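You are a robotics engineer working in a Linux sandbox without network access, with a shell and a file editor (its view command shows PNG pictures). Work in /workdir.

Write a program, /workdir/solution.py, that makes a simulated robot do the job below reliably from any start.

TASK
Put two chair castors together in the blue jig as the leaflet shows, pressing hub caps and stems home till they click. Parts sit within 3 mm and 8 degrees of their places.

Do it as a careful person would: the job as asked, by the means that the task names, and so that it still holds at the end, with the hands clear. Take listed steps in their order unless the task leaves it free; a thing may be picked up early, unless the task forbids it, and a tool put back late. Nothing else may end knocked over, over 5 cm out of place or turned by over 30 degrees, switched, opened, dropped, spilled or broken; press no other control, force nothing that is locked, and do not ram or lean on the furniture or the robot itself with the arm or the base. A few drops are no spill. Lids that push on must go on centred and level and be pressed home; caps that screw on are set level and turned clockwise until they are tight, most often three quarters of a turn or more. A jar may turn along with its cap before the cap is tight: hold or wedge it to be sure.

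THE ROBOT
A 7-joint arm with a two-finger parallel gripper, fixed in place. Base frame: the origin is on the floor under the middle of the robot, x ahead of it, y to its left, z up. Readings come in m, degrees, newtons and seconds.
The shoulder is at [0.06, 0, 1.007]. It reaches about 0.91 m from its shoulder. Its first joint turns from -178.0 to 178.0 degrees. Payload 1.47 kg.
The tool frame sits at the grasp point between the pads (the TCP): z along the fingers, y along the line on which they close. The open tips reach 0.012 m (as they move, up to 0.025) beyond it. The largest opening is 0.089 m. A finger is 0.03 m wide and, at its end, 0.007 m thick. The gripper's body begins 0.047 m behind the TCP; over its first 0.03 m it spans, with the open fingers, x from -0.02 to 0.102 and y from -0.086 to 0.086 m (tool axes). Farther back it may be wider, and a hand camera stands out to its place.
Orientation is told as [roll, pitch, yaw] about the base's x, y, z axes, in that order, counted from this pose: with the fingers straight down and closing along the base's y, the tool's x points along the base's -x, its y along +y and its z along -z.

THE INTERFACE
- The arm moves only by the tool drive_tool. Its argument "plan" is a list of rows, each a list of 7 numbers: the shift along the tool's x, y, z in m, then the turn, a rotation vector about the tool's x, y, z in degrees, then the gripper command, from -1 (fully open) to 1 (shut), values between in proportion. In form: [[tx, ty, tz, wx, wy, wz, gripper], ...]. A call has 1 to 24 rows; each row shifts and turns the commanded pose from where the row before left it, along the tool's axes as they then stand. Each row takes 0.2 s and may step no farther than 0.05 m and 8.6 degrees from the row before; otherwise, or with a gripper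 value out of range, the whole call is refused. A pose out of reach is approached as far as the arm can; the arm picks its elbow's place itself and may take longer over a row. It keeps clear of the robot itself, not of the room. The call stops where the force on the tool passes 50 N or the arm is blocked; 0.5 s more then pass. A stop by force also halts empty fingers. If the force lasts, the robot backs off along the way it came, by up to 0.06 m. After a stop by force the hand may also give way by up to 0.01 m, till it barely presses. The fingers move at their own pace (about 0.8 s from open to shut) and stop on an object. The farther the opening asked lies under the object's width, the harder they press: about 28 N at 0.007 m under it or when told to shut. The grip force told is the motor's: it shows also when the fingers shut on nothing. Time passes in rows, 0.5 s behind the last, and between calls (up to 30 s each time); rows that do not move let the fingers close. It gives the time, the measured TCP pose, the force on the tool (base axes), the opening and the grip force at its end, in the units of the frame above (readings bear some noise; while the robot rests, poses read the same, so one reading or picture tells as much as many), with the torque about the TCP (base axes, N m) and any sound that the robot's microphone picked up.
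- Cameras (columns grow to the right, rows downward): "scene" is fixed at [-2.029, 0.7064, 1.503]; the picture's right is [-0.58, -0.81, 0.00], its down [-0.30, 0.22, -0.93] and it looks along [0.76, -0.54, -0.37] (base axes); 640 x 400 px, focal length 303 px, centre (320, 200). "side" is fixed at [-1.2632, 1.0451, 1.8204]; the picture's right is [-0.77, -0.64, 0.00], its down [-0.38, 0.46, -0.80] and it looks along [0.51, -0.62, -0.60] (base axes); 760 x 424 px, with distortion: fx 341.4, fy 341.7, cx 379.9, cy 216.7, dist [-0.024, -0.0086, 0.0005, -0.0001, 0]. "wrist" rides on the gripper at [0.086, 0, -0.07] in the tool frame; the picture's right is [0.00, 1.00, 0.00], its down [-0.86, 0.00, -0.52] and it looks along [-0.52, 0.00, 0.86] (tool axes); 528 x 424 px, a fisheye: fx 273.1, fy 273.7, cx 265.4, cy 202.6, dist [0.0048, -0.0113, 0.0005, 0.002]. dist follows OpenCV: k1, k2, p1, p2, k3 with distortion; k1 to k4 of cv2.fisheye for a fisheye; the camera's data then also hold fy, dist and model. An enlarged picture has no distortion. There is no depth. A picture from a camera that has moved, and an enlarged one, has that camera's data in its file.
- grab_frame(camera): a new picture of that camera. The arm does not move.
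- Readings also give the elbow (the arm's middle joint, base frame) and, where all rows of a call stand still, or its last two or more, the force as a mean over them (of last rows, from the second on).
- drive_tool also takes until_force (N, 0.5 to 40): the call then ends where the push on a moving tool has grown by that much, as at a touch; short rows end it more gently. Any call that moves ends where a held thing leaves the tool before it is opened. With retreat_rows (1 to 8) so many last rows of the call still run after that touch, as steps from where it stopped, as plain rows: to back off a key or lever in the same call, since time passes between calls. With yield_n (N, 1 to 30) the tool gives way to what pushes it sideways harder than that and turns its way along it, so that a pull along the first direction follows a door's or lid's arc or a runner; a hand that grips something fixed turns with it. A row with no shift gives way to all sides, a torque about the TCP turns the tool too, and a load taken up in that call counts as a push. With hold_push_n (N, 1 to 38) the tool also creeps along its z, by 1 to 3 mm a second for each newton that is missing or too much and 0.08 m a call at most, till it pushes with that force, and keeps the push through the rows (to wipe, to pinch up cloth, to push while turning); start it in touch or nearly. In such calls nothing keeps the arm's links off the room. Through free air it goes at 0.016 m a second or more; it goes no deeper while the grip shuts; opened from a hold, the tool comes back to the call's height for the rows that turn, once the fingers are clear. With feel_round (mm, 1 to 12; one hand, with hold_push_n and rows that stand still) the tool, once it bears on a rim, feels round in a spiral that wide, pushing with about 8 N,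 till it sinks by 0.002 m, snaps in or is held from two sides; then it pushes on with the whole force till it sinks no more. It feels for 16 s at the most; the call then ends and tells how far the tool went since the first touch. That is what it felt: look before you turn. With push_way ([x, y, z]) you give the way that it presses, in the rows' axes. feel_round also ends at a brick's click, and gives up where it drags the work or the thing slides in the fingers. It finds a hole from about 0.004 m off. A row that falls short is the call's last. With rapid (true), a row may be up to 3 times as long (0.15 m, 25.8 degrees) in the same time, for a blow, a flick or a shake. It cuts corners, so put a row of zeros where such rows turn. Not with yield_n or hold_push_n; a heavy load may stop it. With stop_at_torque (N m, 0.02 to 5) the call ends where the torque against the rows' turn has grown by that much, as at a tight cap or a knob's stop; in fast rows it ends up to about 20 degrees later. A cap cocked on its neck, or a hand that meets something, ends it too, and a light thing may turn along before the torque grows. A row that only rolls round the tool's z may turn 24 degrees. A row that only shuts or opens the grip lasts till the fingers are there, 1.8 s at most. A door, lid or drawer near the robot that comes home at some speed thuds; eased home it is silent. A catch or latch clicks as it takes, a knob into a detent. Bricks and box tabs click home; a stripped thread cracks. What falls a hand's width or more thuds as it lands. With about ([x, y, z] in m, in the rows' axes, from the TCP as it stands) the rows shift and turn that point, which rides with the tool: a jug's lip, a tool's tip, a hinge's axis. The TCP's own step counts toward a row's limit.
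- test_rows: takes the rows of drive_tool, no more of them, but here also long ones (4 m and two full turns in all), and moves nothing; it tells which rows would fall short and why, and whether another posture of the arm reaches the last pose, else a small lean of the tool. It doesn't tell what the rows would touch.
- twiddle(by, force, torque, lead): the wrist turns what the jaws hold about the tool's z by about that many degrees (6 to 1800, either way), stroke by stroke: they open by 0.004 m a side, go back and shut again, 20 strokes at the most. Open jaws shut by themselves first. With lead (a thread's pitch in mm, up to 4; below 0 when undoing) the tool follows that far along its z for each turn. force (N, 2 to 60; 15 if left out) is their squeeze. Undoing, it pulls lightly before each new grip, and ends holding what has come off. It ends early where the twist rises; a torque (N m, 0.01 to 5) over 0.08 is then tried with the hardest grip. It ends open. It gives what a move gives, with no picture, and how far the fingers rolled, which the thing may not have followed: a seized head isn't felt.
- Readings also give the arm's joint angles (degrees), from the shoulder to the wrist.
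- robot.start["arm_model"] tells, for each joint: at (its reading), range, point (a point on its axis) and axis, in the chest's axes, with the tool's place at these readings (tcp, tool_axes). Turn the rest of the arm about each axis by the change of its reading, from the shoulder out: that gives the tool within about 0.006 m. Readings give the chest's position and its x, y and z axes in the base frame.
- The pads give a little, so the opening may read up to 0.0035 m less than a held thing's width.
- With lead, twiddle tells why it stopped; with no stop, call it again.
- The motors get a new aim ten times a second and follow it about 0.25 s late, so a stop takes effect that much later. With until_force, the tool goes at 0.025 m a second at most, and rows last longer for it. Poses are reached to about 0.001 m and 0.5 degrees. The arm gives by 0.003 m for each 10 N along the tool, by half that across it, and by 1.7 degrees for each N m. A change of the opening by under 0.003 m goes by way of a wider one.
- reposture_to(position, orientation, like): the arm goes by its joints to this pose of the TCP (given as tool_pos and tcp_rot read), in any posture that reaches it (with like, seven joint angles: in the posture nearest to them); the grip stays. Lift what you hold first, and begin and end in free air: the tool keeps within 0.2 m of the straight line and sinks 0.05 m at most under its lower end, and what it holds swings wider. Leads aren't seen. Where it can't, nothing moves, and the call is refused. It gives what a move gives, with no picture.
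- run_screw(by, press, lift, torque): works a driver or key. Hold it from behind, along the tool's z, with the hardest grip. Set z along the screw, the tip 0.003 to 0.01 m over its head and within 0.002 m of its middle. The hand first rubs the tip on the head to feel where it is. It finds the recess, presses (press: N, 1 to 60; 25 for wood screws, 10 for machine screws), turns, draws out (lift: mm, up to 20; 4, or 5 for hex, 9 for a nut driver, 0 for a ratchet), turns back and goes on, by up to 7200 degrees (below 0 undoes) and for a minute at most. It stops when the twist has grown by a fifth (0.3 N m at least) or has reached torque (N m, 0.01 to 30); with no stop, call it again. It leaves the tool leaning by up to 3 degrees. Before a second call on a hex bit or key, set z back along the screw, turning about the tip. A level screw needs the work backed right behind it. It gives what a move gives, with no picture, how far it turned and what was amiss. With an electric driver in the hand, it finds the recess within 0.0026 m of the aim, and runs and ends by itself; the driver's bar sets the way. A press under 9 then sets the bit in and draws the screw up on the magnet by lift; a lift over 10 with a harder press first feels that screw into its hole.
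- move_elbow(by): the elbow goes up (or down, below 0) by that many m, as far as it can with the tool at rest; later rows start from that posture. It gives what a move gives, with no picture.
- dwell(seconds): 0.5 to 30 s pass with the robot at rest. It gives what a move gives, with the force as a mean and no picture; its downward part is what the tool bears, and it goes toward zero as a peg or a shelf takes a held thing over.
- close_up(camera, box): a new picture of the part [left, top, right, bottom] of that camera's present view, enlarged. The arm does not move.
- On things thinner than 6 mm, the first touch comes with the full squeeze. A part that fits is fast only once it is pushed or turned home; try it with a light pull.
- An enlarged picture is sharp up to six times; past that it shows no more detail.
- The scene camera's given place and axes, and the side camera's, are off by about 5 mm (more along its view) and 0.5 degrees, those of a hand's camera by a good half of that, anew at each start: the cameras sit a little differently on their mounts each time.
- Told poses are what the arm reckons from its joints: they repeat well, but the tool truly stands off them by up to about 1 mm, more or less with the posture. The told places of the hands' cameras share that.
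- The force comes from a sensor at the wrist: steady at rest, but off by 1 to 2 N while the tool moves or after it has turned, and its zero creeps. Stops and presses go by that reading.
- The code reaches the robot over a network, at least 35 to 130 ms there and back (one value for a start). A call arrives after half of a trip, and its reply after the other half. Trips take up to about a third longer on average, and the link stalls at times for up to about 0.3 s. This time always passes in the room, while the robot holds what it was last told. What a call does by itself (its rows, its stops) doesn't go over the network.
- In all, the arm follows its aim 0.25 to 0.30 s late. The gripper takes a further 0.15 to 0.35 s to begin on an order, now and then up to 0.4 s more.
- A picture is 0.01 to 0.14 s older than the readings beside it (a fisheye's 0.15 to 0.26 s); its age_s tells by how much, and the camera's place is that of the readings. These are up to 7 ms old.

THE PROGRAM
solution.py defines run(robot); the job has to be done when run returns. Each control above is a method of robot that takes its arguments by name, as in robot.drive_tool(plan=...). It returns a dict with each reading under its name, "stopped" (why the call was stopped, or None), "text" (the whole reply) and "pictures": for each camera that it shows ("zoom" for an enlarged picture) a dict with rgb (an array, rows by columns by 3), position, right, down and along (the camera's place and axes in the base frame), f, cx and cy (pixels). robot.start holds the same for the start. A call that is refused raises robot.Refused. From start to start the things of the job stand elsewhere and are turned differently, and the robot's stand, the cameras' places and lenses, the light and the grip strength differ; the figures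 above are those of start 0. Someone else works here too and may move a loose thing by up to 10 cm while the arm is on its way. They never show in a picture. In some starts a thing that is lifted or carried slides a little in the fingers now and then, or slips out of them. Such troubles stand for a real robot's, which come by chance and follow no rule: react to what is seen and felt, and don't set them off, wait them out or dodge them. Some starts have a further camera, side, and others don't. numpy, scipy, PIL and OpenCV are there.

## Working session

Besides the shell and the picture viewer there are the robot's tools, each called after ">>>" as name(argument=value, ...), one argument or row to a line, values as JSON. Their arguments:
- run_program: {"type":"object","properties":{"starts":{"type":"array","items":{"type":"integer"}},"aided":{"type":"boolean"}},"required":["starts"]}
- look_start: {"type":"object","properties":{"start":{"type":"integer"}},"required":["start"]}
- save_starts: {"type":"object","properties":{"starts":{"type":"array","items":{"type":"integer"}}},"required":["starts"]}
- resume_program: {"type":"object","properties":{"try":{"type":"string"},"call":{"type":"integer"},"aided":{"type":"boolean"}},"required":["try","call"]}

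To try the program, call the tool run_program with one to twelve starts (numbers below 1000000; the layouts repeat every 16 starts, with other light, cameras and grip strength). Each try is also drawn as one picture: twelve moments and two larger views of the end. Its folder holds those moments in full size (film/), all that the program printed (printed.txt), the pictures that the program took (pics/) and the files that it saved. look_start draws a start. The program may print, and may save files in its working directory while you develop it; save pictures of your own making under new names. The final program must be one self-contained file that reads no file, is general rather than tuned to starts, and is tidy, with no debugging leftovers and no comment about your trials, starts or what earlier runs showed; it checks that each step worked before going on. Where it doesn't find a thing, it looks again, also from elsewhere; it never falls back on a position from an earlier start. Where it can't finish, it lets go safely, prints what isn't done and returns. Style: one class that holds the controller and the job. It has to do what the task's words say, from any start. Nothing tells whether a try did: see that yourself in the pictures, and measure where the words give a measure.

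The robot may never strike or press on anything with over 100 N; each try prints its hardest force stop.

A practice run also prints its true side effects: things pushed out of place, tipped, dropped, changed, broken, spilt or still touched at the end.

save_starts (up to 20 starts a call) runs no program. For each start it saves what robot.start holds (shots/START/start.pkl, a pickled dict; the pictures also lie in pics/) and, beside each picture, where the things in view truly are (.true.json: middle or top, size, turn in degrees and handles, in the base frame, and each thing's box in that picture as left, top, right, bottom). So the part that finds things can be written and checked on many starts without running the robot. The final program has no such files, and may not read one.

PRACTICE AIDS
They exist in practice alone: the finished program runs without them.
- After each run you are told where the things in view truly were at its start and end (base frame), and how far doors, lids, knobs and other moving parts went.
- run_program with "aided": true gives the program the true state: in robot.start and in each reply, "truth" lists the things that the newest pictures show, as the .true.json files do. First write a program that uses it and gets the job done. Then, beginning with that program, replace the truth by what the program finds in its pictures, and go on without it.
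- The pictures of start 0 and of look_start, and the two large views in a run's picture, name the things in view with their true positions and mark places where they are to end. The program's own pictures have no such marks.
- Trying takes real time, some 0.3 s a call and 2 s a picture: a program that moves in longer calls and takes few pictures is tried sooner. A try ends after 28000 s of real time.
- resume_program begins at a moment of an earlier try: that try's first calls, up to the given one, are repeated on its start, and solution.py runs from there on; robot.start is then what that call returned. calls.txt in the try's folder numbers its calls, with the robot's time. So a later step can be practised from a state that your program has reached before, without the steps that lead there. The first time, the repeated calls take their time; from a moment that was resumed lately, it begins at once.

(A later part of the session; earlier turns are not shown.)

```bash
cd /workdir && sed -n 420,900p src/main.py
```

```text
              tint=(0, 0, 0, 0), spread=(2, 0.18, 0.18, 1), axes=(2,), two_sided=False, shiny=False, stand=()):
    """A kind of part, upright in its own frame (the stem lies along y). Sizes are in mm.

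    middle: its centre of mass; probes: points in it that show its tint
    height: how far over the table it is laid out; tumbles: the turns about x and y that it may lie in otherwise
    grips: where the finger tips may meet it to fit it, the surest first; width: the opening there
    handles: where it can be taken to turn it over: a frame, the width there, and the steps to try about its z
    tint, spread: its brightness, redness, blueness and greenness against the hand's grey, and how far each may be off
    axes: those of its axes whose direction matters; two_sided: whether it fits either way up
    shiny: whether highlights blur its outline; stand: the pegs or rests that it is laid out on
    """
    kind = SimpleNamespace(
        name=name, solids=solids, points=outline_points(solids), stand=outline_points(stand),
        middle=np.array(middle) * MM, probes=np.array(probes) * MM, tint=np.array(tint), spread=np.array(spread),
        axes=list(axes), round=axes == (2,), two_sided=two_sided, shiny=shiny,
        grips=[shift(*grip) for grip in grips], width=width, handles=handles)
    kind.levels = np.array([0, BOARD_HEIGHT * MM, JIG_HEIGHT * MM, lowest(kind, shift(z=height))])
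    kind.heights = ((kind.middle - kind.points) @ UPS.data.T).max(0)
    kind.unrest = unrest(kind.heights)
    kind.laid_out = [(shift(z=height), 360 if kind.round else 10)]
    kind.tumbled = [(frame(-Z * lowest(kind, pose)) @ pose, 360 if kind.round and x % 180 == 0 else 12)
                    for x, y in tumbles for pose in [spin(X, x) @ spin(Y, y)]]
    return kind


def lowest(kind, pose):
    return carry(pose, kind.points)[:, 2].min()


def turned(kind, pose, other):
    """The angle between two poses of a part, leaving out turns that make no difference to it."""
    return max(angle_between(pose[:3, k], other[:3, k]) for k in kind.axes)


def hand_on(kind, pose, grip, yaw, tilt):
    """The tool pose that grips a part for fitting. A tilted hand takes it near the pads' lower corner."""
    across = np.clip(0.6 * tilt, -9, 9)
    rise = (15 - abs(across)) * np.sin(np.radians(abs(tilt)))
    return (pose @ grip @ shift(z=rise) @ spin(Z, yaw) @ spin(Y, tilt) @ frame(axes=DOWN)
            @ shift(across, 0, -finger_tip(kind.width)))


def cross(radius, z):
    return [(radius, 0, z), (-radius, 0, z), (0, radius, z), (0, -radius, z)]


def tipped(first, last):
    return [(x, 0) for x in range(first, last + 1, 15)]


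KINDS = {kind.name: kind for kind in (
    make_kind("axle", AXLE, middle=(0, 0, 20), probes=cross(8, 3), height=0, tumbles=tipped(0, 120) + [(97, 0)],
              grips=[(0, 0, 26)], width=8, handles=[(shift(z=z), 8, 15) for z in (22, 31, 40, 49)], shiny=True),
    make_kind("wheel", WHEEL, middle=(0, 0, 9), probes=cross(17, 14), height=0, tumbles=tipped(0, 90),
              grips=[(0, 0, 4), (0, 0, 8)], width=55, handles=[(shift(z=z), 55, 15) for z in (9, 13)],
              two_sided=True),
    make_kind("body", BODY, middle=(14, -17, 4), probes=[*cross(13, 4), (19, -25, 4), (19, -45, 6)], height=22.5,
              tumbles=list(product(range(-60, 61, 20), range(-170, 171, 20))),
              grips=[(5.5, 0, -6), (5.5, 0, 0.8), (5.5, 0, 2.2)], width=53,
              handles=[(shift(y=-40) @ SOCKET, 21, 15), (shift(y=-50) @ SOCKET, 21, 15), (shift(z=3), 42, 15),
                       *[(shift(x, 0, z) @ spin(Z, 90), width, 180)
                         for x, z, width in ((5.5, 3, 53), (28.5, 14, 7.5), (28.5, -4, 7.5))]],
              tint=(-1.5, 0, 0, 0), spread=(1.25, 0.2, 0.2, 1), axes=(0, 2),
              stand=[ring(15, np.eye(4)), ring(4, shift(z=7)), box((10, -52, -10), (28, -34, -4))]),
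    make_kind("disc", DISC, middle=(0, 0, 2.5), probes=cross(10, 3), height=20, tumbles=tipped(0, 90),
              grips=[(0, 0, -5), (0, 0, 0.8)], width=30, handles=[(shift(z=2.5), 30, 15)],
              tint=(-0.3, 0.6, -0.5, 0), spread=(1, 0.3, 0.35, 1), two_sided=True,
              stand=[box((-6, -6, -8), (6, 6, 3))]),
    make_kind("cap", CAP, middle=(0, 0, 6), probes=cross(7, 7), height=0, tumbles=tipped(0, 180),
              grips=[(0, 0, 1.2)], width=22, handles=[(shift(z=5.5), 22, 15)],
              tint=(-0.2, 0.15, -0.42, 0.25), spread=(1, 0.17, 0.3, 0.18)),
    make_kind("stem", STEM, middle=(0, -5, 0), probes=[(0, y, 0) for y in (-5, -15, 5, 13)], height=28,
              tumbles=tipped(-90, 90), grips=[(0, -37, -9), (0, -30, -4.5)], width=11,
              handles=[(shift(y=y) @ ALONG_Y, 11, 15) for y in (-20, 13)], axes=(1,), shiny=True,
              stand=[box((-12, -22, -16), (12, -13, 4)), box((-12, 9, -16), (12, 17, 4))]))}

# The leaflet's steps: the part, its seat in a station, the height that the finger tips must stay over,
# and how far the part travels in its pocket, down the axle or into the socket.
LEAFLET = [("axle", shift(z=-4), 0, 4), ("wheel", shift(), 0, 54), ("body", shift(z=18), 18, 36),
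           ("disc", shift(z=24), 24, 30), ("wheel", shift(z=29), 37, 25), ("cap", shift(z=47), 47, 7),
           ("stem", shift(19.1, -57.8, 23.5), 0, 18)]
MOST_TRIES = 12  # at one step


def make_step(jig, station, name, seat, floor, depth):
    """One part's place in one castor. It goes in against the direction out."""
    out = -jig[:3, 1] if name == "stem" else Z
    return SimpleNamespace(
        kind=KINDS[name], pose=jig @ STATIONS[station] @ seat, station=station, floor=floor, depth=depth,
        out=out, across=np.array([jig[:3, 0], np.cross(out, jig[:3, 0])]), sideways=name == "stem",
        clicks=name in ("cap", "stem"), tries=0, done=False)


# ---------------------------------------------------------------- seeing parts
# A part is anything with a kind and a pose.

def middle_of(part):
    return carry(part.pose, part.kind.middle)


def apart(one, other):
    return norm((middle_of(one) - middle_of(other))[:2])


def clash(one, other):
    """Whether two sightings are too close to both be true."""
    return min(apart(one, other), norm((one.pose - other.pose)[:2, 3])) < 0.024


def on_level(view, pixels, height):
    """Where the rays through pixels of an enlarged picture meet a level plane."""
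    rays = np.concatenate([(pixels - view.centre) / view.focal, np.ones_like(pixels[..., :1])], -1)
    rays = rays @ view.pose[:3, :3].T
    return view.pose[:3, 3] + rays * (height - view.pose[2, 3]) / np.minimum(rays[..., 2:], -0.2)


def stands_out(view, solids, pose):
    """The share of a model's border that is clearly lighter in a picture than the model itself."""
    inside, light = np.zeros(view.rgb.shape[:2], np.uint8), log_colour(view, 1.0)[..., 0]
    for solid in solids:
        cv2.fillConvexPoly(inside, cv2.convexHull(np.int32(project(view, carry(pose, outline_points([solid]))))), 1)
    border = cv2.dilate(inside, np.ones((9, 9))) > cv2.dilate(inside, np.ones((5, 5)))
    return np.mean(light[border] > np.median(light[inside > 0]) + 0.3) if border.any() else 0


def likeness(view, kind, pose, blur=1.0, screens=()):
    """How well a picture shows a part at a pose, from 0 to 1.

    A body should be darker than what is round it, a stem show its brass ring, and a cap its bore at the right end."""
    eye = carry(inv(pose), view.pose[:3, 3])
    points, tangents = visible_edges(kind.solids, eye, 1.5 * MM, placed(screens, inv(pose)))
    score = edge_score(view, carry(pose, points), tangents @ pose[:3, :3].T, np.zeros((1, 3)), blur)[0]
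    if kind.name == "body":
        score += 0.7 * max(stands_out(view, kind.solids, pose) - 0.5, 0)
    if kind.name == "stem":
        round_it = np.array([turn(Y * a) @ unit(eye * [1, 0, 1]) for a in range(-50, 51, 25)]) * 5.5
        bands = carry(pose, (round_it + np.array([-25, -21.2, -16])[:, None, None] * Y) * MM)
        yellow = (sample(log_colour(view, 1.0), project(view, bands)) @ [0, 1, -1]).mean(1)
        score += np.clip(yellow @ [-0.5, 1, -0.5], 0, 0.4) - 0.15
    if kind.name == "cap" and abs(unit(eye)[2]) > 0.35:
        end = np.array([*cross(8, 0), *cross(2.5, 0)]) + Z * 12 * (eye[2] > 0)
        rim, middle = sample(log_colour(view, 1.0), project(view, carry(pose, end * MM)))[:, 0].reshape(2, 4)
        score -= 0.3 * ((rim.mean() - middle.mean() > 0.2) == (eye[2] > 0))
    return score


def jiggle(views, kind, pose, screens, pace, steps=4):
    """The pose that best suits several pictures, on a grid of shifts (so many steps of pace mm) and small turns.

    This frees a fit that has caught on a part's highlight or its shadow."""
    shifts = (grid(steps, 1)[:, None] + np.arange(-steps, steps + 1)[:, None] * Z).reshape(-1, 3) * pace * MM
    edges = [(view, *model_edges(view, kind.solids, pose, screens, 1.5 * MM)) for view in views]
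    guesses = [pose @ frame(kind.middle, turn(swing * pace)) @ frame(-kind.middle)
               for swing in grid(4, 2, np.delete(np.eye(3), kind.axes[-1], 0))]
    scores = np.array([sum(edge_score(view, carry(guess, points), tangents @ guess[:3, :3].T, shifts, 1.5)
                           for view, points, tangents in edges) for guess in guesses])
    row, column = np.unravel_index(scores.argmax(), scores.shape)
    return frame(shifts[column]) @ guesses[row]


def rough_poses(view, kind, lies, floor, grey):
    """Poses, the likeliest first, at which a picture has the tint and about the edges of a part."""
    size = pixel_size(view, on_level(view, view.centre, floor))
    pace = max(2, round(1.8 * MM / size))
    blur = round(0.55 * pace, 1)
    colour = log_colour(view, 2.0) - grey
    colour = np.dstack([colour, -colour[..., 1:].sum(-1)])
    tinted = np.float32((np.abs(colour - kind.tint) < kind.spread).all(-1))
    edgy = cv2.GaussianBlur(norm(edge_maps(view, blur).ways, axis=-1), (0, 0), 7 * MM / size) > 0.1
    pixels = np.argwhere((tinted * edgy)[::pace, ::pace])[:, ::-1] * float(pace)
    cells = (pixels * size // 0.07) @ [1, 100]
    found = []
    for cell, (lie, yaw_step) in product(np.unique(cells), lies):
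        spots = on_level(view, pixels[cells == cell], floor + carry(lie, kind.probes[0])[2])
        outlines = {}
        for yaw in range(0, 360, yaw_step):
            pose = spin(Z, yaw) @ lie
            probes = carry(pose, kind.probes)
            origins = spots - probes[0]
            origins = origins[sample(tinted, project(view, origins[:, None] + probes)).min(1) > 0.5]
            if not len(origins):
                continue
            if yaw // 90 not in outlines:
                eye = carry(inv(pose), view.pose[:3, 3] - origins.mean(0))
                outlines[yaw // 90] = visible_edges(kind.solids, eye, 3 * MM)
            points, tangents = outlines[yaw // 90]
            edges = carry(pose, points), tangents @ pose[:3, :3].T
            rough = edge_score(view, *(e[::len(e) // 24 + 1] for e in edges), origins, blur)
            origins = origins[np.argsort(-rough)[:40]]
            scores = edge_score(view, *edges, origins, blur)
            while scores.max() > 0.22:
                best = origins[scores.argmax()]
                found.append((scores.max(), frame(best) @ pose))
                scores[norm(origins - best, axis=1) < 0.015] = 0
    return [pose for _, pose in sorted(found, key=lambda f: -f[0])[:600]]


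def spot(view, kind, lies, floor, grey):
    """The parts of a kind that an enlarged picture may show, each with its merit, the best first."""
    tried, parts, lean = [], [], 0 if lies is kind.laid_out else 5
    for pose in rough_poses(view, kind, lies, floor, grey):
        here = [other for other in tried if norm(carry(other - pose, kind.middle)) < 0.02]
        if len(tried) > 11 + 3 * lean or len(here) > 2 + lean or any(turned(kind, pose, other) < 25 for other in here):
            continue
        tried.append(pose)
        pose, quality = refine(view, kind.solids, search(view, kind.solids, [pose], 5 * MM),
                               [3, 3, 6, lean, lean, 4], reaches=(5, 4, 3, 2, 2))
        parts.append(SimpleNamespace(kind=kind, pose=pose, merit=(likeness(view, kind, pose) + quality) / 2))
    return sorted(parts, key=lambda part: -part.merit)


def off_colour(view, table, grey):
    """Points on the boards, boxes and whatever else a picture shows to differ in colour from the table."""
    pixels = np.mgrid[:view.rgb.shape[1]:4, :view.rgb.shape[0]:4].reshape(2, -1).T * 1.0
    colour = sample(log_colour(view, 1.5), pixels) - grey
    odd = (norm(colour[:, 1:], axis=1) > 0.17) | (colour[:, 0] > np.median(colour[:, 0]) + 0.5)
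    wood = (np.abs(colour[odd, 1:] - [0.2, -0.22]) < 0.18).all(1)
    return on_level(view, pixels[odd], table + np.where(wood, BOARD_HEIGHT, 19)[:, None] * MM)


def changes(view, earlier, table, places):
    """A mask of where a picture differs from an earlier one from nearly the same spot, and round some places."""
    pixels = np.mgrid[:view.rgb.shape[1], :view.rgb.shape[0]].T * 1.0
    there = project(earlier, on_level(view, pixels, table + 0.01))
    now, before = log_colour(view, 1.5), sample(log_colour(earlier, 1.5), there)
    drift = cv2.medianBlur(np.uint8(np.clip((now - before)[::8, ::8] * 100 + 128, 0, 255)), 31)
    now -= (cv2.resize(np.float32(drift), now.shape[1::-1]) - 128) / 100
    near = np.ones((7, 7))
    excess = np.maximum(now - cv2.dilate(before, near), cv2.erode(before, near) - now)
    changed = ((excess > [0.08, 0.06, 0.06]).any(-1) & in_picture(earlier, there, 5)).astype(np.uint8)
    changed = cv2.dilate(cv2.morphologyEx(changed, cv2.MORPH_OPEN, np.ones((3, 3))), np.ones((21, 21)))
    for place in places:
        changed |= norm(pixels - project(view, place), axis=-1) * pixel_size(view, place) < 0.045
    return np.float32(changed)[..., None]


# ---------------------------------------------------------------- the controller and the job

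class Stuck(Exception):
    """A step that could not be done."""


class Dropped(Exception):
    """The part has left the fingers."""


class CastorJob:
    """Drives the arm, keeps track of the table, and works through the leaflet for both castors."""

    def __init__(self, robot):
        self.robot = robot
        self.command = grip_command(OPEN)  # what the gripper was last told
        self.grip = None  # how the part in the fingers is held
        self.home = False  # whether that part has clicked home
        self.jig = self.table = self.yaw = self.grey = None
        self.steps, self.troubles = [], {}  # troubles: why a station was given up
        self.parts = []  # the loose parts that are known
        self.stands = []  # the parts as first seen, which tell where their pegs and rests are
        self.tiles = []  # the points of the survey, each with its picture
        self.blocked = []  # tool poses at which a grip failed
        self.clutter = np.empty((0, 3))  # points on the other things between the parts
        self.area = np.array([[-0.3, -0.2], [0.3, 0.06]])  # corners of the parts' area, in the jig's frame
        self.overview = self.last_place = None  # the latest picture round a part, and where one last was
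        self.note(robot.start)
        self.lens = robot.start["pictures"]["wrist"]
        told = np.column_stack([self.lens[k] for k in ("right", "down", "along")])
        self.mount = inv(self.tool) @ frame(self.lens["position"], Rotation.from_matrix(told).as_matrix())
        model = robot.start["arm_model"]
        joints, hand_axis = np.array(model["point"]), np.array(model["axis"][6])
        chest = frame(robot.start["chest position"], np.array(robot.start["chest axes"]).T)
        self.shoulder = carry(chest, joints[1])
        self.upper_arm, self.forearm = norm(joints[3] - joints[1]), norm(joints[4] - joints[3])
        self.forearm_skew = angle_between(joints[4] - joints[3], np.array(model["axis"][4]))
        hand = np.array(model["tcp"]) - joints[4]
        self.hand_length, self.wrist_offset = hand @ hand_axis, norm(np.cross(hand, hand_axis))

    # ------------------------------------------------------------ arm

    def note(self, reply):
        """Takes in the readings of a reply; raises Dropped if the fingers have lost their part."""
        self.reply = reply
        self.tool = tool_frame(reply["tool_pos"], reply["tcp_rot"])
        self.gap = reply["finger_gap"] / MM
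        self.home |= "snap" in str(reply.get("heard"))
        if self.grip and self.gap < self.grip.width - 4:
            raise Dropped
        return reply

    def wrist_at(self, pose):
        """Where the wrist stands, seen from the shoulder, with the tool at a pose."""
        flange = pose[:3, 3] - pose[:3, 2] * self.hand_length - self.shoulder
        return flange - unit(flange - (flange @ pose[:3, 2]) * pose[:3, 2]) * self.wrist_offset

    def spare_reach(self, pose):
        """How much farther the arm could stretch with the tool at a pose."""
        return self.upper_arm + self.forearm - norm(self.wrist_at(pose))

    def wrist_bend(self, pose):
        """About how far the hand is bent in from the forearm's line. Below zero the wrist may flip over."""
        wrist = self.wrist_at(pose)
        cosine = (self.forearm ** 2 + wrist @ wrist - self.upper_arm ** 2) / (2 * self.forearm * norm(wrist))
        forearm = angle_between(wrist, -Z) - np.degrees(np.arccos(np.clip(cosine, -1, 1))) - self.forearm_skew
        return forearm - heading([-pose[2, 2], pose[:2, 2] @ unit(wrist[:2])])

    def coordinates(self, pose):
        """Position and angles of a tool pose, the yaw unwound as the last joint needs it."""
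        angles = Rotation.from_matrix(pose[:3, :3] @ DOWN).as_euler("xyz", degrees=True)
        outward = heading(pose[:3, 3] - self.shoulder)
        angles[2] = outward - (outward - angles[2]) % 360
        return np.r_[pose[:3, 3], angles]

    def move(self, goal, speed=0.2, settle=0, **options):
        """Drives the tool straight to a pose, easing in and out."""
        start, end = self.coordinates(self.tool), self.coordinates(goal)
        need = max(norm(end[:3] - start[:3]) / (speed * 0.2), np.abs(end[3:] - start[3:]).sum() / 8)
        count = int(np.ceil(need)) + (2 if need > 1 else 0)
        paces = np.minimum(np.minimum(np.arange(count), np.arange(count)[::-1]) + 1, 3)
        while count and need * paces.max() > paces.sum():
            paces = np.insert(paces, len(paces) // 2, paces.max())
        rows, last = [], self.tool
        for share in np.cumsum(paces) / paces.sum():
            step = inv(last) @ tool_frame(*np.split(start + share * (end - start), 2))
            way, swing = np.round(step[:3, 3], 3), np.round(rotation_vector(step[:3, :3]) * 2) / 2
            rows.append([*map(float, way), *map(float, swing), self.command])
            last = last @ frame(way, turn(swing))
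        rows += [[0.0] * 6 + [self.command]] * settle
        if not np.any(np.array(rows).reshape(-1, 7)[:, :6]) and not settle:
            return self.reply
        for first in range(0, len(rows), 24):
            if self.note(self.robot.drive_tool(plan=rows[first:first + 24], **options))["stopped"]:
                break
        return self.reply

    def raise_elbow(self):
        """Puts the elbow back on top, as it creeps sideways over many moves."""
        if abs(self.reply["joint angles"][2]) > 25:
            self.note(self.robot.move_elbow(by=0.3))

    def is_twisted(self):
        joints = self.reply["joint angles"]
        return abs(joints[2]) > 50 or abs(joints[4]) > 90

    def untwist(self):
        """Brings the arm back to its usual posture, high over the near side of the table."""
        outward = heading(self.jig[:3, 3] - self.shoulder)
        position = np.r_[(self.shoulder + turn(Z * outward) @ X * 0.42)[:2], self.table + 0.36]
        self.travel(tool_frame(position, (0, 0, outward - 180)))
        with suppress(self.robot.Refused):
            self.note(self.robot.reposture_to(position=position.tolist(), orientation=[0, 0, float(outward - 180)],
                                              like=[float(outward), 0, 0, 110, 0, 70, 0]))

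    # ------------------------------------------------------------ camera

    def wide_view(self):
        return make_view(self.robot.grab_frame(camera="wrist")["pictures"]["wrist"],
                         self.tool @ self.mount)

    def zoom(self, point, radius):
        """An enlarged picture of what lies within radius of a point."""
        lens = make_view(self.lens, self.tool @ self.mount)
        size = np.array(lens.rgb.shape[1::-1])
        half = np.clip(lens.focal[0] * np.arctan(radius / norm(point - lens.pose[:3, 3])),
                       size[0] / 12, size[1] / 2)
        middle = np.clip(project(lens, point), half, size - half)
        reply = self.robot.close_up(camera="wrist", box=[int(x) for x in (*(middle - half), *(middle + half))])
        return make_view(reply["pictures"]["zoom"], self.tool @ self.mount)

    def vantage(self, point, distance, yaw, above_middle=18):
        """A tool pose from which the camera sees a point clear of the fingers, leaning if it must."""
        sight = self.mount[:3, :3] @ turn(X * above_middle) @ Z
        for lean in range(0, 60, 5):
            axes = turn(unit(np.cross(point - self.shoulder, Z)) * lean) @ turn(Z * yaw) @ DOWN
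            pose = frame(point - axes @ (sight * distance + self.mount[:3, 3]), axes)
            if self.spare_reach(pose) > 0.025:
                break
        return pose

    # ------------------------------------------------------------ the jig

    def sight_jig(self, view):
        """The pose that the jig would have if it were the largest blue patch in a wide view."""
        colour = log_colour(view, 1.0)
        blueness = colour[..., 2] - colour[..., 1]
        blue = (blueness > np.median(blueness[HAND_PATCH]) + 0.27).astype(np.float32)
        rays = grid(1.6, 0.008) - Z
        seen = sample(blue, project(view, view.pose[:3, 3] + rays)) > 0.5
        seen &= rays @ view.pose[:3, 2] > 0.45 * norm(rays, axis=1)
        mask = seen.reshape(int(np.sqrt(len(rays))), -1).astype(np.uint8)
        count, labels, stats, _ = cv2.connectedComponentsWithStats(
            cv2.morphologyEx(mask, cv2.MORPH_OPEN, np.ones((11, 11))))
        if count < 2:
            return None
        patch = rays[labels.ravel() == 1 + stats[1:, cv2.CC_STAT_AREA].argmax(), :2]
        middle, sides, yaw = cv2.minAreaRect(patch.astype(np.float32))
        origin = view.pose[:3, 3] + np.r_[middle, -1] * 2 * JIG[0].half[0] / (max(sides) + 0.008)
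        pose = frame(origin, turn(Z * (yaw + 90 * (sides[1] > sides[0]))))
        return pose if pose[:3, 1] @ (origin - self.shoulder) > 0 else pose @ spin(Z, 180)

    def match_jig(self, view, pose, reach):
        poses = [frame(pose[:3, 3] + unit(pose[:3, 3] - view.pose[:3, 3]) * deeper, pose[:3, :3]) @ spin(Z, yaw)
                 for deeper in (-reach, 0, reach) for yaw in (-1.5, 0, 1.5)]
        return refine(view, JIG, search(view, JIG, poses, reach), [9, 9, 9, 0, 0, 3], reaches=(10, 6, 4, 2.5, 2))

    def find_jig(self):
        """Comes over the jig at the height that the arm started from, looking round if need be."""
        height = self.tool[2, 3]
        sweeps = [frame(self.shoulder) @ spin(Z, a) @ frame(-self.shoulder) @ self.tool for a in (-35, 35, -70, 70)]
        for attempt in range(10):
            view = self.wide_view()
            pose = self.sight_jig(view)
            if pose is None or attempt % 3 == 2:
                self.move(sweeps[attempt % 4], settle=2)
                continue
            if attempt:
                self.jig, quality = self.match_jig(self.zoom(pose[:3, 3], 0.15), pose, 0.012)
                if quality > 0.45:
                    return
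            ray = pose[:3, 3] - view.pose[:3, 3]
            goal = self.vantage(view.pose[:3, 3] + ray * min(1, 0.36 / -ray[2]), min(-ray[2], 0.36),
                                heading(pose[:3, 0]) - 90)
            goal[2, 3] = height
            self.move(goal, settle=2)
        raise Stuck("the jig was not found")

    def calibrate(self):
        """Finds how the camera really sits, from the finger pads and from the jig seen from three sides."""
        self.yaw = heading(self.jig[:3, 0]) - 90
        self.raise_elbow()
        views = []
        for along, aside, span in ((-0.12, -45, 0.25), (0.12, 45, 0.25), (0, 0, 0.19)):
            self.move(self.vantage(carry(self.jig, X * along), span, self.yaw + aside), settle=2)
            views += [self.zoom(carry(self.jig, X * x), 0.075) for x in (-0.065, 0.065)]

        def term(view, solids, pose=None):
            """The first six unknowns move the camera on its mount, the last six move the jig."""
            def place(step):
                camera = view.pose @ nudged(np.eye(4), step[:6])
                return view.pose @ inv(camera) @ (nudged(self.jig, step[6:]) if pose is None else pose)
            return view, solids, (), place

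        shifts = (grid(6 * MM, 0.4 * MM)[:, None] + np.arange(-6, 6.1, 0.4)[:, None] * Z * MM).reshape(-1, 3)
        pads, scores = [], 0
        for pad in (pad_face(self.gap, side) for side in (-1, 1)):
            view = self.zoom(carry(self.tool, pad[0].pose[:3, 3]), 0.03)
            points, tangents = model_edges(view, pad, self.tool, spacing=4 * MM)
            scores += edge_score(view, carry(self.tool, points), tangents @ self.tool[:3, :3].T, shifts, 2.0)
            pads.append(term(view, pad, self.tool))
        slack = [3, 3, 3, 0.3, 0.3, 0.3, 9, 9, 9, 0.05, 0.05, 1]
        step = np.r_[-shifts[scores.argmax()] @ view.pose[:3, :3] / MM, np.zeros(9)]
        step, _ = fit_edges(pads, slack, (6, 4, 3, 2), step)
        marks = [term(view, MARKS) for view in views]
        step[6:9] = np.median([(search(view, MARKS, [place(step)], 8 * MM) - place(step))[:3, 3]
                               for view, _, _, place in marks], axis=0) / MM
        step, _ = fit_edges(pads + marks, slack, (10, 8, 6, 4, 3, 2, 2), step)
        self.mount, jig = self.mount @ nudged(np.eye(4), step[:6]), nudged(self.jig, step[6:])
        for view in views:
            view.pose = view.pose @ nudged(np.eye(4), step[:6])
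        step, _ = fit_edges([(view, MARKS, (), lambda s: nudged(jig, s)) for view in views[-2:]],
                            [1, 1, 1, 0, 0, 0.1], (3, 2, 2))
        self.jig = nudged(jig, step)
        self.table = self.jig[2, 3] - JIG_HEIGHT * MM

    # ------------------------------------------------------------ finding the parts

    @property
    def fitted(self):
        return [step for step in self.steps if step.done]

    @property
    def due(self):
        return [step for step in self.steps if not step.done and step.station not in self.troubles]

    def screens(self, but=None):
        """What may hide a part from the camera."""
        things = [(JIG[:1], shift(z=-4.5) @ self.jig), (fingers(self.gap), self.tool),
                  *[(STATION[:3], self.jig @ station) for station in STATIONS],
                  *[(step.kind.solids, step.pose) for step in self.fitted if step is not but]]
        return [solid for solids, pose in things for solid in placed(solids, pose)]

    def loose(self, kind):
        return [part for part in self.parts if part.kind is kind]
```

```bash
cd /workdir && sed -n 900,1482p src/main.py
```

```text
        return [part for part in self.parts if part.kind is kind]

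    def needed(self, kind):
        return sum(step.kind is kind for step in self.due)

    def forget(self, part):
        self.parts = [other for other in self.parts if other is not part]

    def look_down(self, point, distance, radius, aside=0):
        """An enlarged picture of a point from above; aside turns the hand toward the jig's middle."""
        self.command = grip_command(OPEN)
        yaw = self.yaw + np.copysign(aside, carry(inv(self.jig), point)[0])
        goal = self.hovering(self.vantage(point, distance, yaw, 0 if aside else 18))
        self.travel(goal, settle=3)
        if self.is_twisted():
            self.untwist()
            self.travel(goal, settle=3)
        return self.zoom(point, radius)

    def is_fitted(self, view, part):
        """Whether a sighting is only of a part that is in the jig already."""
        near = 0.012 / pixel_size(view, middle_of(part))
        return any(norm(project(view, middle_of(step)) - project(view, middle_of(part))) < near
                   for step in self.fitted if step.kind is part.kind)

    def scan(self, point, distance, radius):
        """Looks down on a point of the table and renews what is known of the parts round it."""
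        view = self.look_down(point, distance, radius)
        margin = 0.03 / pixel_size(view, point)
        self.parts = [part for part in self.parts if not in_picture(view, project(view, middle_of(part)), margin)
                      or likeness(view, part.kind, part.pose, 2.0) > 0.2]
        sightings = [part for kind in KINDS.values() if self.needed(kind)
                     for part in spot(view, kind, kind.laid_out, self.table, self.grey)
                     if part.merit > 0.55 and not self.is_fitted(view, part)]
        for new in sorted(sightings, key=lambda part: -part.merit):
            if all(part.merit < new.merit for part in self.parts if clash(part, new)):
                self.parts = [part for part in self.parts if not clash(part, new)] + [new]
        view.maps.clear()
        return view

    def survey(self):
        """Finds the parts round the jig, and what else lies between them."""
        for x, y in ((-0.1, 0.01), (-0.3, 0.01), (-0.3, -0.17), (-0.1, -0.17),
                     (0.1, -0.17), (0.3, -0.17), (0.3, 0.01), (0.1, 0.01)):
            point = carry(self.jig, (x, y, -JIG_HEIGHT * MM))
            self.tiles.append((point, self.scan(point, 0.34, 0.14)))
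        self.clutter = np.vstack([off_colour(view, self.table, self.grey) for _, view in self.tiles])
        spread = carry(inv(self.jig), [*carry(self.jig, corners(JIG[:1])), *map(middle_of, self.parts)])
        self.area = np.array([spread.min(0)[:2], spread.max(0)[:2]])
        self.stands = [SimpleNamespace(**vars(part)) for part in self.parts]

    def settled(self, kind, pose):
        """A pose tidied of what pictures cannot tell: the turn about a part's own axis, a slight tilt,
        and a slight miss of the surface that it must rest on."""
        if kind.two_sided and pose[2, 2] < 0:
            pose = pose @ frame(kind.middle) @ spin(X, 180) @ frame(-kind.middle)
        k = kind.axes[-1]
        axis, level = pose[:3, k], [Y, Z][k - 1]
        if abs(angle_between(axis, Z) - angle_between(level, Z)) < 3:
            axes = turn(Z * (heading(self.jig[:3, 0]) if kind.round else heading(pose[:3, 1]) - 90))
        elif len(kind.axes) == 1:
            x = unit(np.cross(axis, Z))
            axes = np.column_stack([x, axis, np.cross(x, axis)] if k == 1 else [x, np.cross(axis, x), axis])
        else:
            axes = pose[:3, :3]
        pose = frame(carry(pose, kind.middle) - axes @ kind.middle, axes)
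        miss = min(self.table + kind.levels - lowest(kind, pose), key=abs)
        return frame(Z * miss * (abs(miss) < 2.5 * MM)) @ pose

    def confirm(self, part, view, reach=5 * MM):
        """Corrects where on the table a part lies, by one close picture; tells whether it is there."""
        solids, screens = part.kind.solids, self.screens()
        part.pose, quality = refine(view, solids, search(view, solids, [part.pose], reach, screens),
                                    [2, 2, 0, 0, 0, 0 if part.kind.round else 2], screens)
        return quality

    def examine(self, part):
        """Measures a part under the camera, from a second side too unless it lies as it was laid out."""
        kind, middle = part.kind, middle_of(part)
        view, screens = self.zoom(middle, 0.055), self.screens()
        pose, quality = refine(view, kind.solids, search(view, kind.solids, [part.pose], 5 * MM, screens),
                               [4, 4, 8, 2, 2, 3], screens, (8, 6, 4, 3, 2))
        part.pose = self.settled(kind, pose)
        plain = turned(kind, part.pose, frame(axes=turn(Z * heading(part.pose[:3, 0])))) < 0.1
        if plain and np.abs(self.table + kind.levels - lowest(kind, part.pose)).min() < 1e-6 and quality > 0.6:
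            return self.confirm(part, view, 2 * MM) > 0.5
        floor = max(self.table, lowest(kind, pose))
        guesses = [pose] + [other.pose for other in spot(view, kind, kind.tumbled, floor, self.grey)
                            if apart(other, part) < 0.025][:6]
        views = [view, self.look_down(middle, 0.23, 0.065, aside=75)]
        merit, pose = max((self.triangulate(kind, guess, views) for guess in guesses), key=lambda fit: fit[0])
        part.pose, part.merit = self.settled(kind, pose), merit
        return merit > (0.5 if kind.shiny else 0.6)

    def triangulate(self, kind, pose, views):
        """The merit and pose of a part fitted to two pictures, from a guess that suits the first."""
        def fit(pose, reaches):
            terms = [(view, kind.solids, screens, lambda s: nudged(pose, s)) for view in views]
            return nudged(pose, fit_edges(terms, [3, 3, 3, 6, 6, 6], reaches)[0])

        def merit(pose):
            fits = [(view, *refine(view, kind.solids, pose, [0.5, 0.5, 0, 0, 0, 0], screens, (3, 2))) for view in views]
            shown = np.mean([(likeness(view, kind, fitted, 1.5, screens), quality) for view, fitted, quality in fits])
            buried = np.mean(distance(screens, carry(pose, kind.points)) < -2 * MM)
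            return shown - 2 * buried - 0.05 * max((self.table - lowest(kind, pose)) / MM - 1.5, 0)

        ray, screens = unit(pose[:3, 3] - views[0].pose[:3, 3]), self.screens()
        aside = unit(np.cross(ray, pose[:3, 3] - views[1].pose[:3, 3]))
        pose = search(views[1], kind.solids, [pose], 0.025, screens, (ray, 0.1 * aside))
        poses = [fit(fit(pose, (12, 9, 7, 5)), (5, 4, 3, 3))]
        if (0 if kind.shiny else 0.3) < merit(poses[0]) < 0.75:
            pose = jiggle(views, kind, poses[0], screens, 1.0, 8 if kind.shiny else 4)
            poses.append(fit(jiggle(views, kind, pose, screens, 0.5), (3, 2, 2)))
        return max(((merit(pose), pose) for pose in poses), key=lambda pair: pair[0])

    def seek(self, kind):
        """Looks for a missing part, however it may lie: first where it was laid out and among what has
        changed since the survey, then everywhere and from another side."""
        places = [middle_of(stand) for stand in self.stands if stand.kind is kind]
        seen_before = len(places) >= sum(step.kind is kind for step in self.steps)
        tiles, doubted = sorted(self.tiles, key=lambda tile: norm(tile[0] - self.last_place)), self.loose(kind)
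        for aside, (point, earlier) in product((0, 40), tiles):
            view = self.look_down(point, 0.34, 0.14, aside)
            if seen_before and not aside:
                view.mask = changes(view, earlier, self.table, places)
            sightings = [part for floor in ([8] if aside else [4, 22, 45])
                         for part in spot(view, kind, kind.tumbled, self.table + floor * MM, self.grey)
                         if part.merit > (0.52 if aside else 0.43) and not self.is_fitted(view, part)]
            for _ in range(2):
                sightings = [part for part in sightings if all(apart(part, other) > 0.02 for other in doubted)]
                if not sightings:
                    break
                part = max(sightings, key=lambda part: part.merit)
                doubted.append(SimpleNamespace(**vars(part)))
                self.overview = self.look_down(middle_of(part), 0.22, 0.12)
                if self.examine(part) and all(norm(middle_of(part) - middle_of(other)) > 8 * MM
                                              for other in self.loose(kind) + self.fitted if other.kind is kind):
                    self.parts.append(part)
                    return part
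        return None

    def locate(self, kind):
        """A loose part of a kind, freshly measured, or None if the one looked for has gone."""
        part = self.seek(kind) if len(self.loose(kind)) < self.needed(kind) else None
        if part:
            return part
        if not self.loose(kind):
            raise Stuck(f"no {kind.name} could be found")
        known = max(self.loose(kind), key=lambda part: part.merit + (norm(middle_of(part) - self.last_place) < 0.06))
        self.last_place = middle_of(known)
        self.overview = self.scan(middle_of(known), 0.22, 0.12)
        for part in self.loose(kind):
            if apart(part, known) < 0.02:
                if self.examine(part):
                    return part
                self.forget(part)
        return None

    # ------------------------------------------------------------ choosing a grip

    def obstacles(self, but=None):
        """Points on the jig, the parts and their stands."""
        return np.vstack([carry(self.jig, JIG_POINTS),
                          *[carry(part.pose, part.kind.points) for part in self.parts + self.fitted if part is not but],
                          *[carry(stand.pose, stand.kind.stand) for stand in self.stands
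                            if but is None or norm(middle_of(stand) - middle_of(but)) > 8 * MM]])

    def surroundings(self, part):
        """Points on all that is near a part."""
        points = off_colour(self.overview, self.table, self.grey)
        off_jig = distance(placed(JIG[:1], self.jig), points) > 4 * MM
        points = points[off_jig & (norm(points - middle_of(part), axis=1) < 0.08)]
        rays = points[:, None] + unit(self.overview.pose[:3, 3] - points)[:, None] * np.arange(-20, 60, 2)[:, None] * MM
        own = distance(placed(part.kind.solids, part.pose), rays).min(1) < 2 * MM
        return np.vstack([self.obstacles(but=part), points[~own]])

    def rate_hand(self, tool, gaps, obstacles):
        """How good a tool pose is for its room, its reach and an easy posture: 5 at best, below -12 if it won't do."""
        tilt = angle_between(tool[:3, 2], -Z)
        spare = min(self.spare_reach(shift(z=z) @ tool) for z in (0, 100)) / MM
        if tilt > 56 or spare < 0:
            return -99
        hand = PALM + [solid for gap in gaps for solid in fingers(gap)]
        near = carry(inv(tool), obstacles)
        near = near[(np.abs(near) < [0.12, 0.1, 0.14]).all(1)]
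        close = np.abs(near[:, 0]) < 0.025
        room = np.r_[distance(hand, near[close]), distance(PALM, near[~close]) - 3 * MM].min(initial=1) / MM
        over_table = (carry(tool, corners(hand))[:, 2].min() - self.table) / MM
        yaw = self.coordinates(tool)[5]
        wound = abs(heading(tool[:3, 3] - self.shoulder) - 180 - yaw)
        bulk = carry(inv(self.jig) @ tool, corners(PALM))[:, :2]
        overhang = max(self.area[0, 0] - bulk[:, 0].min(), (bulk - self.area[1]).max()) / MM - 54
        blocked = sum(norm((tool - other)[:3, 3]) < 5 * MM and abs(tool[:3, 1] @ other[:3, 1]) > 0.93
                      for other in self.blocked)
        return (min(room, 5) + 15 * min(room - 0.6, 0) + 15 * min(over_table - 0.6, 0) + 0.7 * min(spare - 15, 0)
                + 0.2 * np.clip(self.wrist_bend(tool) - 5, -25, 0)
                - 0.15 * tilt - 0.01 * abs((yaw - self.yaw + 180) % 360 - 180) - 0.5 * max(wound - 145, 0)
                - (overhang > 0) * (1.5 + 0.02 * overhang) - 8 * blocked)

    def release_pose(self, kind, tool, floor):
        """A seated tool pose, raised as far as the finger tips need to stay over a floor."""
        tips = carry(inv(self.jig) @ tool, corners(fingers(kind.width)))
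        return shift(z=max(0, floor + 1 - tips[:, 2].min() / MM)) @ tool

    def choose_grip(self, part, step, around):
        """The best way to take a part and set it on its seat, if there is one."""
        kind, best = part.kind, SimpleNamespace(merit=-np.inf)
        there = self.obstacles(but=part)
        there = there[there[:, 2] > self.jig[2, 3] + (step.floor + 0.5) * MM]
        yaws = range(-180, 180, 15) if kind.round else (-90, 90)
        tilts = [tilt for tilt in sorted(range(-30, 31, 3), key=abs) if not step.sideways or abs(tilt) < 10]
        for tilt, (rank, grip) in product(tilts, enumerate(kind.grips)):
            if best.merit > 10 - 0.15 * abs(tilt) - 3 * rank - 1:
                continue
            ends = {yaw: self.rate_hand(self.release_pose(kind, hand_on(kind, step.pose, grip, yaw, tilt), step.floor),
                                        [kind.width, kind.width + 7], there) for yaw in yaws}
            for yaw, margin in product(yaws, (12, 6)):
                end = max(yaws, key=ends.get) if kind.round else yaw
                tool = hand_on(kind, part.pose, grip, yaw, tilt)
                merits = self.rate_hand(tool, [kind.width, kind.width + margin], around), ends[end]
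                merit = sum(merits) - 3 * rank - 0.6 * (12 - margin)
                if min(merits) > -12 and merit > best.merit:
                    best = SimpleNamespace(merit=merit, kind=kind, held=inv(tool) @ part.pose, width=kind.width,
                                           opening=kind.width + margin,
                                           end=hand_on(kind, step.pose, grip, end, tilt))
        return best if best.merit > -np.inf else None

    def free_spots(self):
        """Places on the table with the most room round them."""
        things = carry(inv(self.jig), np.vstack([self.obstacles(), self.clutter]))[:, :2]
        spots = grid(0.3, 0.02)[:, :2]
        spots = spots[((spots > self.area[0] + 0.05) & (spots < self.area[1] - [0.05, 0])).all(1)]
        room = KDTree(things).query(spots)[0]
        spots = carry(self.jig, np.column_stack([spots, np.full(len(spots), -JIG_HEIGHT * MM)]))
        far = np.maximum(norm((spots - self.shoulder)[:, :2], axis=1) - 0.55, 0)
        return spots[np.argsort(0.1 * far - room)[:6]]

    def choose_turn(self, part, around):
        """The best way to take a part that cannot be fitted as it lies, so as to lay it down better, if any."""
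        kind, options = part.kind, []
        leans = np.array([turn(Y * y) @ turn(X * x) @ DOWN for x in range(-24, 25, 6) for y in range(-27, 52, 3)
                          if np.hypot(x / 24, y / (27 if y < 0 else 51)) < 1.02])
< truncated lines 243-287 >
....clutter])), np.full(x.shape, -1.0)
        cells = np.clip(np.round(points[:, :2] / CELL).astype(int) + 150, 0, 300)
        np.maximum.at(heights, (cells[:, 1], cells[:, 0]), points[:, 2])
        heights = cv2.dilate(heights, cv2.getStructuringElement(cv2.MORPH_ELLIPSE, (7, 7)))
        return np.float32(np.maximum(heights, beyond - JIG_HEIGHT * MM))

    def safe_height(self, tool, relief):
        """The lowest that the TCP may pass at a pose. A held part is carried low, lest it fall far."""
        hand = np.vstack([PALM_POINTS, outline_points(fingers(self.gap) + fingers(44.4 * (1 - self.command)), 8)])
        loads = [(hand, 7)] + ([(carry(self.grip.held, self.grip.kind.points), 12)] if self.grip else [])
        rises = [] if self.grip else [self.table + 0.088 - self.underside(tool)]
        for points, margin in loads:
            points = carry(inv(self.jig) @ tool, points)
            rises.append((sample(relief, points[:, :2] / CELL + 150) + margin * MM - points[:, 2]).max())
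        return tool[2, 3] + max(rises)

    def hovering(self, tool):
        """A tool pose, raised if need be till it clears all that stands there."""
        return frame(Z * max(0, self.safe_height(tool, self.relief()) - tool[2, 3])) @ tool

    def travel(self, goal, settle=0):
        """Goes up as far as the way needs, over, and down to a pose."""
        start, end, relief = self.coordinates(self.tool), self.coordinates(goal), self.relief()
        way = np.linspace(start, end, 2 + int(norm(end[:2] - start[:2]) / 0.01 + norm(end[3:] - start[3:]) / 5))
        needed = np.maximum.accumulate([self.safe_height(tool_frame(*np.split(at, 2)), relief) for at in way])
        top, speed, height = max(needed[-1], start[2], end[2]), 0.1 if self.grip else 0.2, -np.inf
        for at, need in zip(way, np.r_[needed[1:], top]):
            if need > height:
                if height > -np.inf:
                    self.move(tool_frame(np.r_[at[:2], height], at[3:]), speed)
                height = max(needed[needed < need + 0.015].max(), start[2])
                height = height if self.grip and height < top - 0.012 else top
                self.move(tool_frame(np.r_[at[:2], height], at[3:]), speed)
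        self.move(tool_frame(np.r_[end[:2], height], end[3:]), speed)
        self.raise_elbow()
        self.move(goal, speed, settle)

    def above(self, tool):
        """A clear pose from which the fingers come down to a tool pose within their own planes."""
        up = Z - tool[2, 1] * tool[:3, 1]
        return self.hovering(frame(up / up[2] * (self.hovering(tool) - tool)[2, 3]) @ tool)

    def take(self, part, grip):
        """Grips and lifts a part; tells whether that worked."""
        self.last_place = middle_of(part)
        self.command = grip_command(80)
        self.travel(self.above(part.pose @ inv(grip.held)), settle=2)
        if self.confirm(part, self.zoom(middle_of(part), 0.055)) < 0.3:
            return False
        tool = part.pose @ inv(grip.held)
        self.set_gap(grip.opening)
        self.move(frame(unit(self.above(tool)[:3, 3] - tool[:3, 3]) * 40 * MM) @ tool, speed=0.1)
        self.move(tool, speed=0.025, until_force=5)
        if norm((self.tool - tool)[:3, 3]) < 4.5 * MM:
            self.set_gap(0)
            if part.kind.name == "stem" and self.gap > grip.width + 3:  # the fingers have caught its cradle
                self.set_gap(grip.opening)
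                self.move(frame(-part.pose[:3, 1] * 1.6 * MM) @ self.tool, speed=0.01)
                self.set_gap(0)
        if abs(self.gap - grip.width) > 3:
            self.blocked.append(tool)
            self.set_gap(grip.opening)
            self.move(self.above(self.tool), speed=0.1)
            return False
        grip.held = frame((inv(self.tool) @ tool)[:3, 3] * [1, 0, 1]) @ grip.held
        self.grip, self.home = grip, False
        self.forget(part)
        self.move(shift(z=12) @ self.tool, speed=0.04)
        return True

    def release(self):
        """Opens the fingers a little and draws them up."""
        self.grip = None
        self.set_gap(self.gap + 7)
        self.move(self.above(self.tool), speed=0.08)

    def lay_down(self, lean=None):
        """Sets the held part down on a free place, with the tool's axes leaning as given, or as they do now."""
        grip, kind, around = self.grip, self.grip.kind, np.vstack([self.obstacles(), self.clutter])
        lean = self.tool[:3, :3] if lean is None else lean

        def tool_at(spot, yaw):
            tool = frame(axes=turn(Z * yaw) @ lean)
            tool = frame(spot - carry(tool @ grip.held, kind.middle)) @ tool
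            return frame(Z * (self.table + 1 * MM - self.underside(tool))) @ tool

        def merit(tool):
            """Minds the next grip too: on the part lying flat, or still tipped, best with its top across the arm."""
            pose = tool @ grip.held
            flat = frame(pose[:3, 3], turn(Z * (heading(pose[:3, 1]) - 90)))
            again = self.rate_hand(hand_on(kind, flat, kind.grips[-1], -90, 0), [kind.width + 12], around)
            return (self.rate_hand(tool, [grip.width, grip.opening], around) + (not kind.round) * max(again, -10)
                    - 3 * abs(pose[:2, 2] @ unit((tool[:3, 3] - self.shoulder)[:2])))

        tool = max((tool_at(spot, yaw) for spot in self.free_spots() for yaw in range(0, 360, 20)), key=merit)
        self.last_place = carry(tool @ grip.held, kind.middle)
        self.travel(self.hovering(tool))
        if not self.move(shift(z=10) @ tool, speed=0.025, until_force=4)["stopped"]:
            self.move(shift(z=-1) @ tool, speed=0.015, until_force=4)
        self.release()

    def check_hold(self):
        """Measures how the part sits in the fingers."""
        grip, kind = self.grip, self.grip.kind
        pose, screens = self.tool @ grip.held, self.screens()
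        view = self.zoom(carry(pose, kind.middle), 0.05)
        pivot, slides = self.tool @ shift(z=finger_tip(self.gap) - 5), (Z, 0.3 * np.cross(Z, self.tool[:3, 1]))
        fits = []
        for swing in (0, 12, -12, 24, -24):
            guess = pivot @ spin(Y, swing) @ inv(pivot) @ pose
            guess = inv(self.tool) @ search(view, kind.solids, [guess], 0.012, screens, slides)
            step, (quality,) = fit_edges([(view, kind.solids, screens, lambda s: self.tool @ nudged(guess, s))],
                                         [2, 0.4, 2, 0.5, 3, 1], (10, 8, 6, 4, 3, 2))
            fits.append((quality, nudged(guess, step)))
            if quality > 0.6:
                break
        quality, held = max(fits, key=lambda fit: fit[0])
        if quality > 0.4:
            grip.held = held

    def aligned(self, seat):
        """The tool pose that puts the held part on a seat."""
        grip, axes = self.grip, self.grip.end[:3, :3] @ self.grip.held[:3, :3]
        swing = Rotation.align_vectors(seat[:3, grip.kind.axes].T, axes[:, grip.kind.axes].T)[0]
        return frame(seat[:3, 3], swing.as_matrix() @ axes) @ inv(grip.held)

    def still_to_go(self, step, seat):
        """How far (mm) the held part stands out of a seat."""
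        return (self.tool - self.aligned(seat))[:3, 3] @ step.out / MM

    def insert(self, step):
        """Brings the held part over its pocket or axle, or before its socket, and feels it in."""
        for aside in np.array([(0, 0), (0, 0), (2, 0), (-2, 0), (0, 2), (0, -2)]) @ step.across * MM:
            seat = frame(aside) @ step.pose
            before = frame(step.out * (step.depth + 5) * MM) @ seat
            self.travel(self.hovering(self.aligned(before)), settle=2)
            self.check_hold()
            self.move(shift(z=8) @ self.aligned(before), speed=0.08)
            self.move(self.aligned(before), speed=0.02, until_force=5)
            goal = self.aligned(seat)
            if not step.sideways:
                goal = self.release_pose(step.kind, goal, step.floor)
            touched = self.move(goal, speed=0.01, until_force=6)["stopped"]
            if touched and not step.sideways and not self.home and self.still_to_go(step, seat) > step.depth - 6:
                self.check_hold()
            astray = norm(step.across @ (self.tool - goal)[:3, 3]) > 4 * MM
            if self.home or not astray and self.still_to_go(step, seat) < step.depth - min(4, 0.55 * step.depth):
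                if step.sideways:
                    self.press(-step.out)
                return True
            self.move(frame(step.out * 8 * MM) @ self.tool, speed=0.03)
        return False

    def press(self, way):
        """Presses on from a pose in touch until the part clicks, or stands a firm push."""
        idle = self.force_along(way)
        for _ in range(5):
            if self.home:
                break
            self.move(frame(way * 3 * MM) @ self.tool, speed=0.01, until_force=30)
            self.home |= idle - self.force_along(way) > 30 or bool(self.reply["stopped"])

    def force_along(self, way):
        return np.array(self.reply["wrist_force"]) @ way

    def press_home(self, step, proud):
        """Presses on a cap's top or a stem's tail with the shut finger tips."""
        def pose(tilt):
            point, across = (shift(y=-28, z=-7), -15) if step.sideways else (shift(z=12), 12 * bool(tilt))
            hand = spin(Z, -90) @ spin(Y, tilt) @ frame(axes=DOWN) @ shift(across, 0, -finger_tip(0))
            return step.pose @ point @ hand

        tool = pose(next((tilt for tilt in (0, 6, 12) if self.spare_reach(shift(z=60) @ pose(tilt)) > 0.01), 18))
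        self.set_gap(0)
        self.travel(frame(step.out * (proud + 12) * MM) @ tool)
        self.move(tool, speed=0.01, until_force=5)
        self.press(-step.out)
        self.move(frame(step.out * 5 * MM) @ self.tool, speed=0.03)

    def proud(self, step):
        """How far (mm) a step's part stands out of its seat, or None if it is not seen there from either side."""
        kind = step.kind
        for aside in (0, 50):
            view, screens = self.look_down(middle_of(step), 0.19, 0.055, aside), self.screens(but=step)
            for out in range(0, step.depth, 2) if step.clicks else [0]:
                guess = frame(step.out * out * MM) @ step.pose
                pose, quality = refine(view, kind.solids, guess, [2, 2, 2, 1, 1, 2], screens, (10, 8, 6, 4, 3, 2))
                merit = (quality + likeness(view, kind, pose, 1.5, screens)) / 2
                if merit > 0.55 and norm((pose - guess)[:3, 3]) < 3 * MM and turned(kind, pose, guess) < 5:
                    return (pose - step.pose)[:3, 3] @ step.out / MM
        return None

    def finish(self, step):
        """Presses a cap or stem home if it has not clicked yet; tells whether a step's part is then in place."""
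        for _ in range(3):
            proud = self.proud(step)
            if proud is None or self.home or not step.clicks:
                return proud is not None and proud < 3
            self.press_home(step, proud)
        raise Stuck(f"the {step.kind.name} would not click home")

    # ------------------------------------------------------------ the job

    def prepare(self):
        self.find_jig()
        self.calibrate()
        self.grey = np.median(log_colour(self.wide_view(), 1.0)[HAND_PATCH], axis=(0, 1))
        self.last_place = self.jig[:3, 3]
        self.steps = [make_step(self.jig, station, *row) for row in LEAFLET for station in range(len(STATIONS))]
        self.survey()

    def try_step(self, step):
        """One try at a step; tells whether its part is then in place."""
        part = self.locate(step.kind)
        if part is None:
            return False
        if norm(middle_of(part) - middle_of(step)) < 3 * MM and turned(step.kind, part.pose, step.pose) < 5:
            self.forget(part)
            return self.home or not step.clicks or self.finish(step)
        around = self.surroundings(part)
        grip = self.choose_grip(part, step, around)
        if grip is None:
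            grip = self.choose_turn(part, around)
            if grip is None:
                part.merit = -1
            elif self.take(part, grip):
                self.lay_down(grip.lean)
            return False
        if not self.take(part, grip):
            return False
        if not self.insert(step):
            self.lay_down()
            return False
        self.release()
        return self.finish(step)

    def recover(self):
        """After a slip: sets down what still hangs in the fingers, and checks what the jig now holds."""
        grip, self.grip = self.grip, None
        self.last_place = carry(self.tool @ grip.held, grip.kind.middle)
        self.note(self.robot.dwell(seconds=1.0))
        if self.gap > 2.5:
            self.grip, grip.width = grip, 0
            self.lay_down()
        for station in range(len(STATIONS)):
            done, due = ([step for step in steps if step.station == station] for steps in (self.fitted, self.due))
            if not due or norm((self.last_place - middle_of(due[0]))[:2]) > 0.1:
                continue
            self.home = False
            if due[0].kind is grip.kind and self.finish(due[0]):
                due[0].done = True
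            elif len(done) == 1:
                done[0].done = self.proud(done[0]) is not None

    def advance(self, step):
        """Has one more go at a step, and deals with a slip on the way."""
        step.tries += 1
        if step.tries > MOST_TRIES:
            raise Stuck(f"the {step.kind.name} could not be fitted")
        try:
            step.done = self.try_step(step)
        except Dropped:
            self.recover()

    def stand_clear(self):
        """Sets down whatever is held, opens the fingers and lifts the hand away."""
        with suppress(Dropped):
            if self.grip:
                self.lay_down()
        self.grip = None
        self.move(shift(z=40) @ self.hovering(self.tool), speed=0.1)
        self.set_gap(OPEN)

    def work(self):
        """Does the job, and tells what is not done. A castor that is stuck doesn't hold up the other."""
        try:
            self.prepare()
        except (Stuck, self.robot.Refused) as trouble:
            print(f"Not done: neither castor is put together, as {trouble}.")
            return
        while self.due:
            step = self.due[0]
            try:
                self.advance(step)
            except (Stuck, self.robot.Refused) as trouble:
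                self.troubles[step.station] = trouble
                self.stand_clear()
        self.stand_clear()
        for station, trouble in self.troubles.items():
            lacking = ", ".join(step.kind.name for step in self.steps if step.station == station and not step.done)
            print(f"Not done: castor {station + 1} still lacks {lacking}, as {trouble}.")
        if not self.troubles:
            print("Both castors are put together, with caps and stems clicked home.")


def run(robot):
    CastorJob(robot).work()
```

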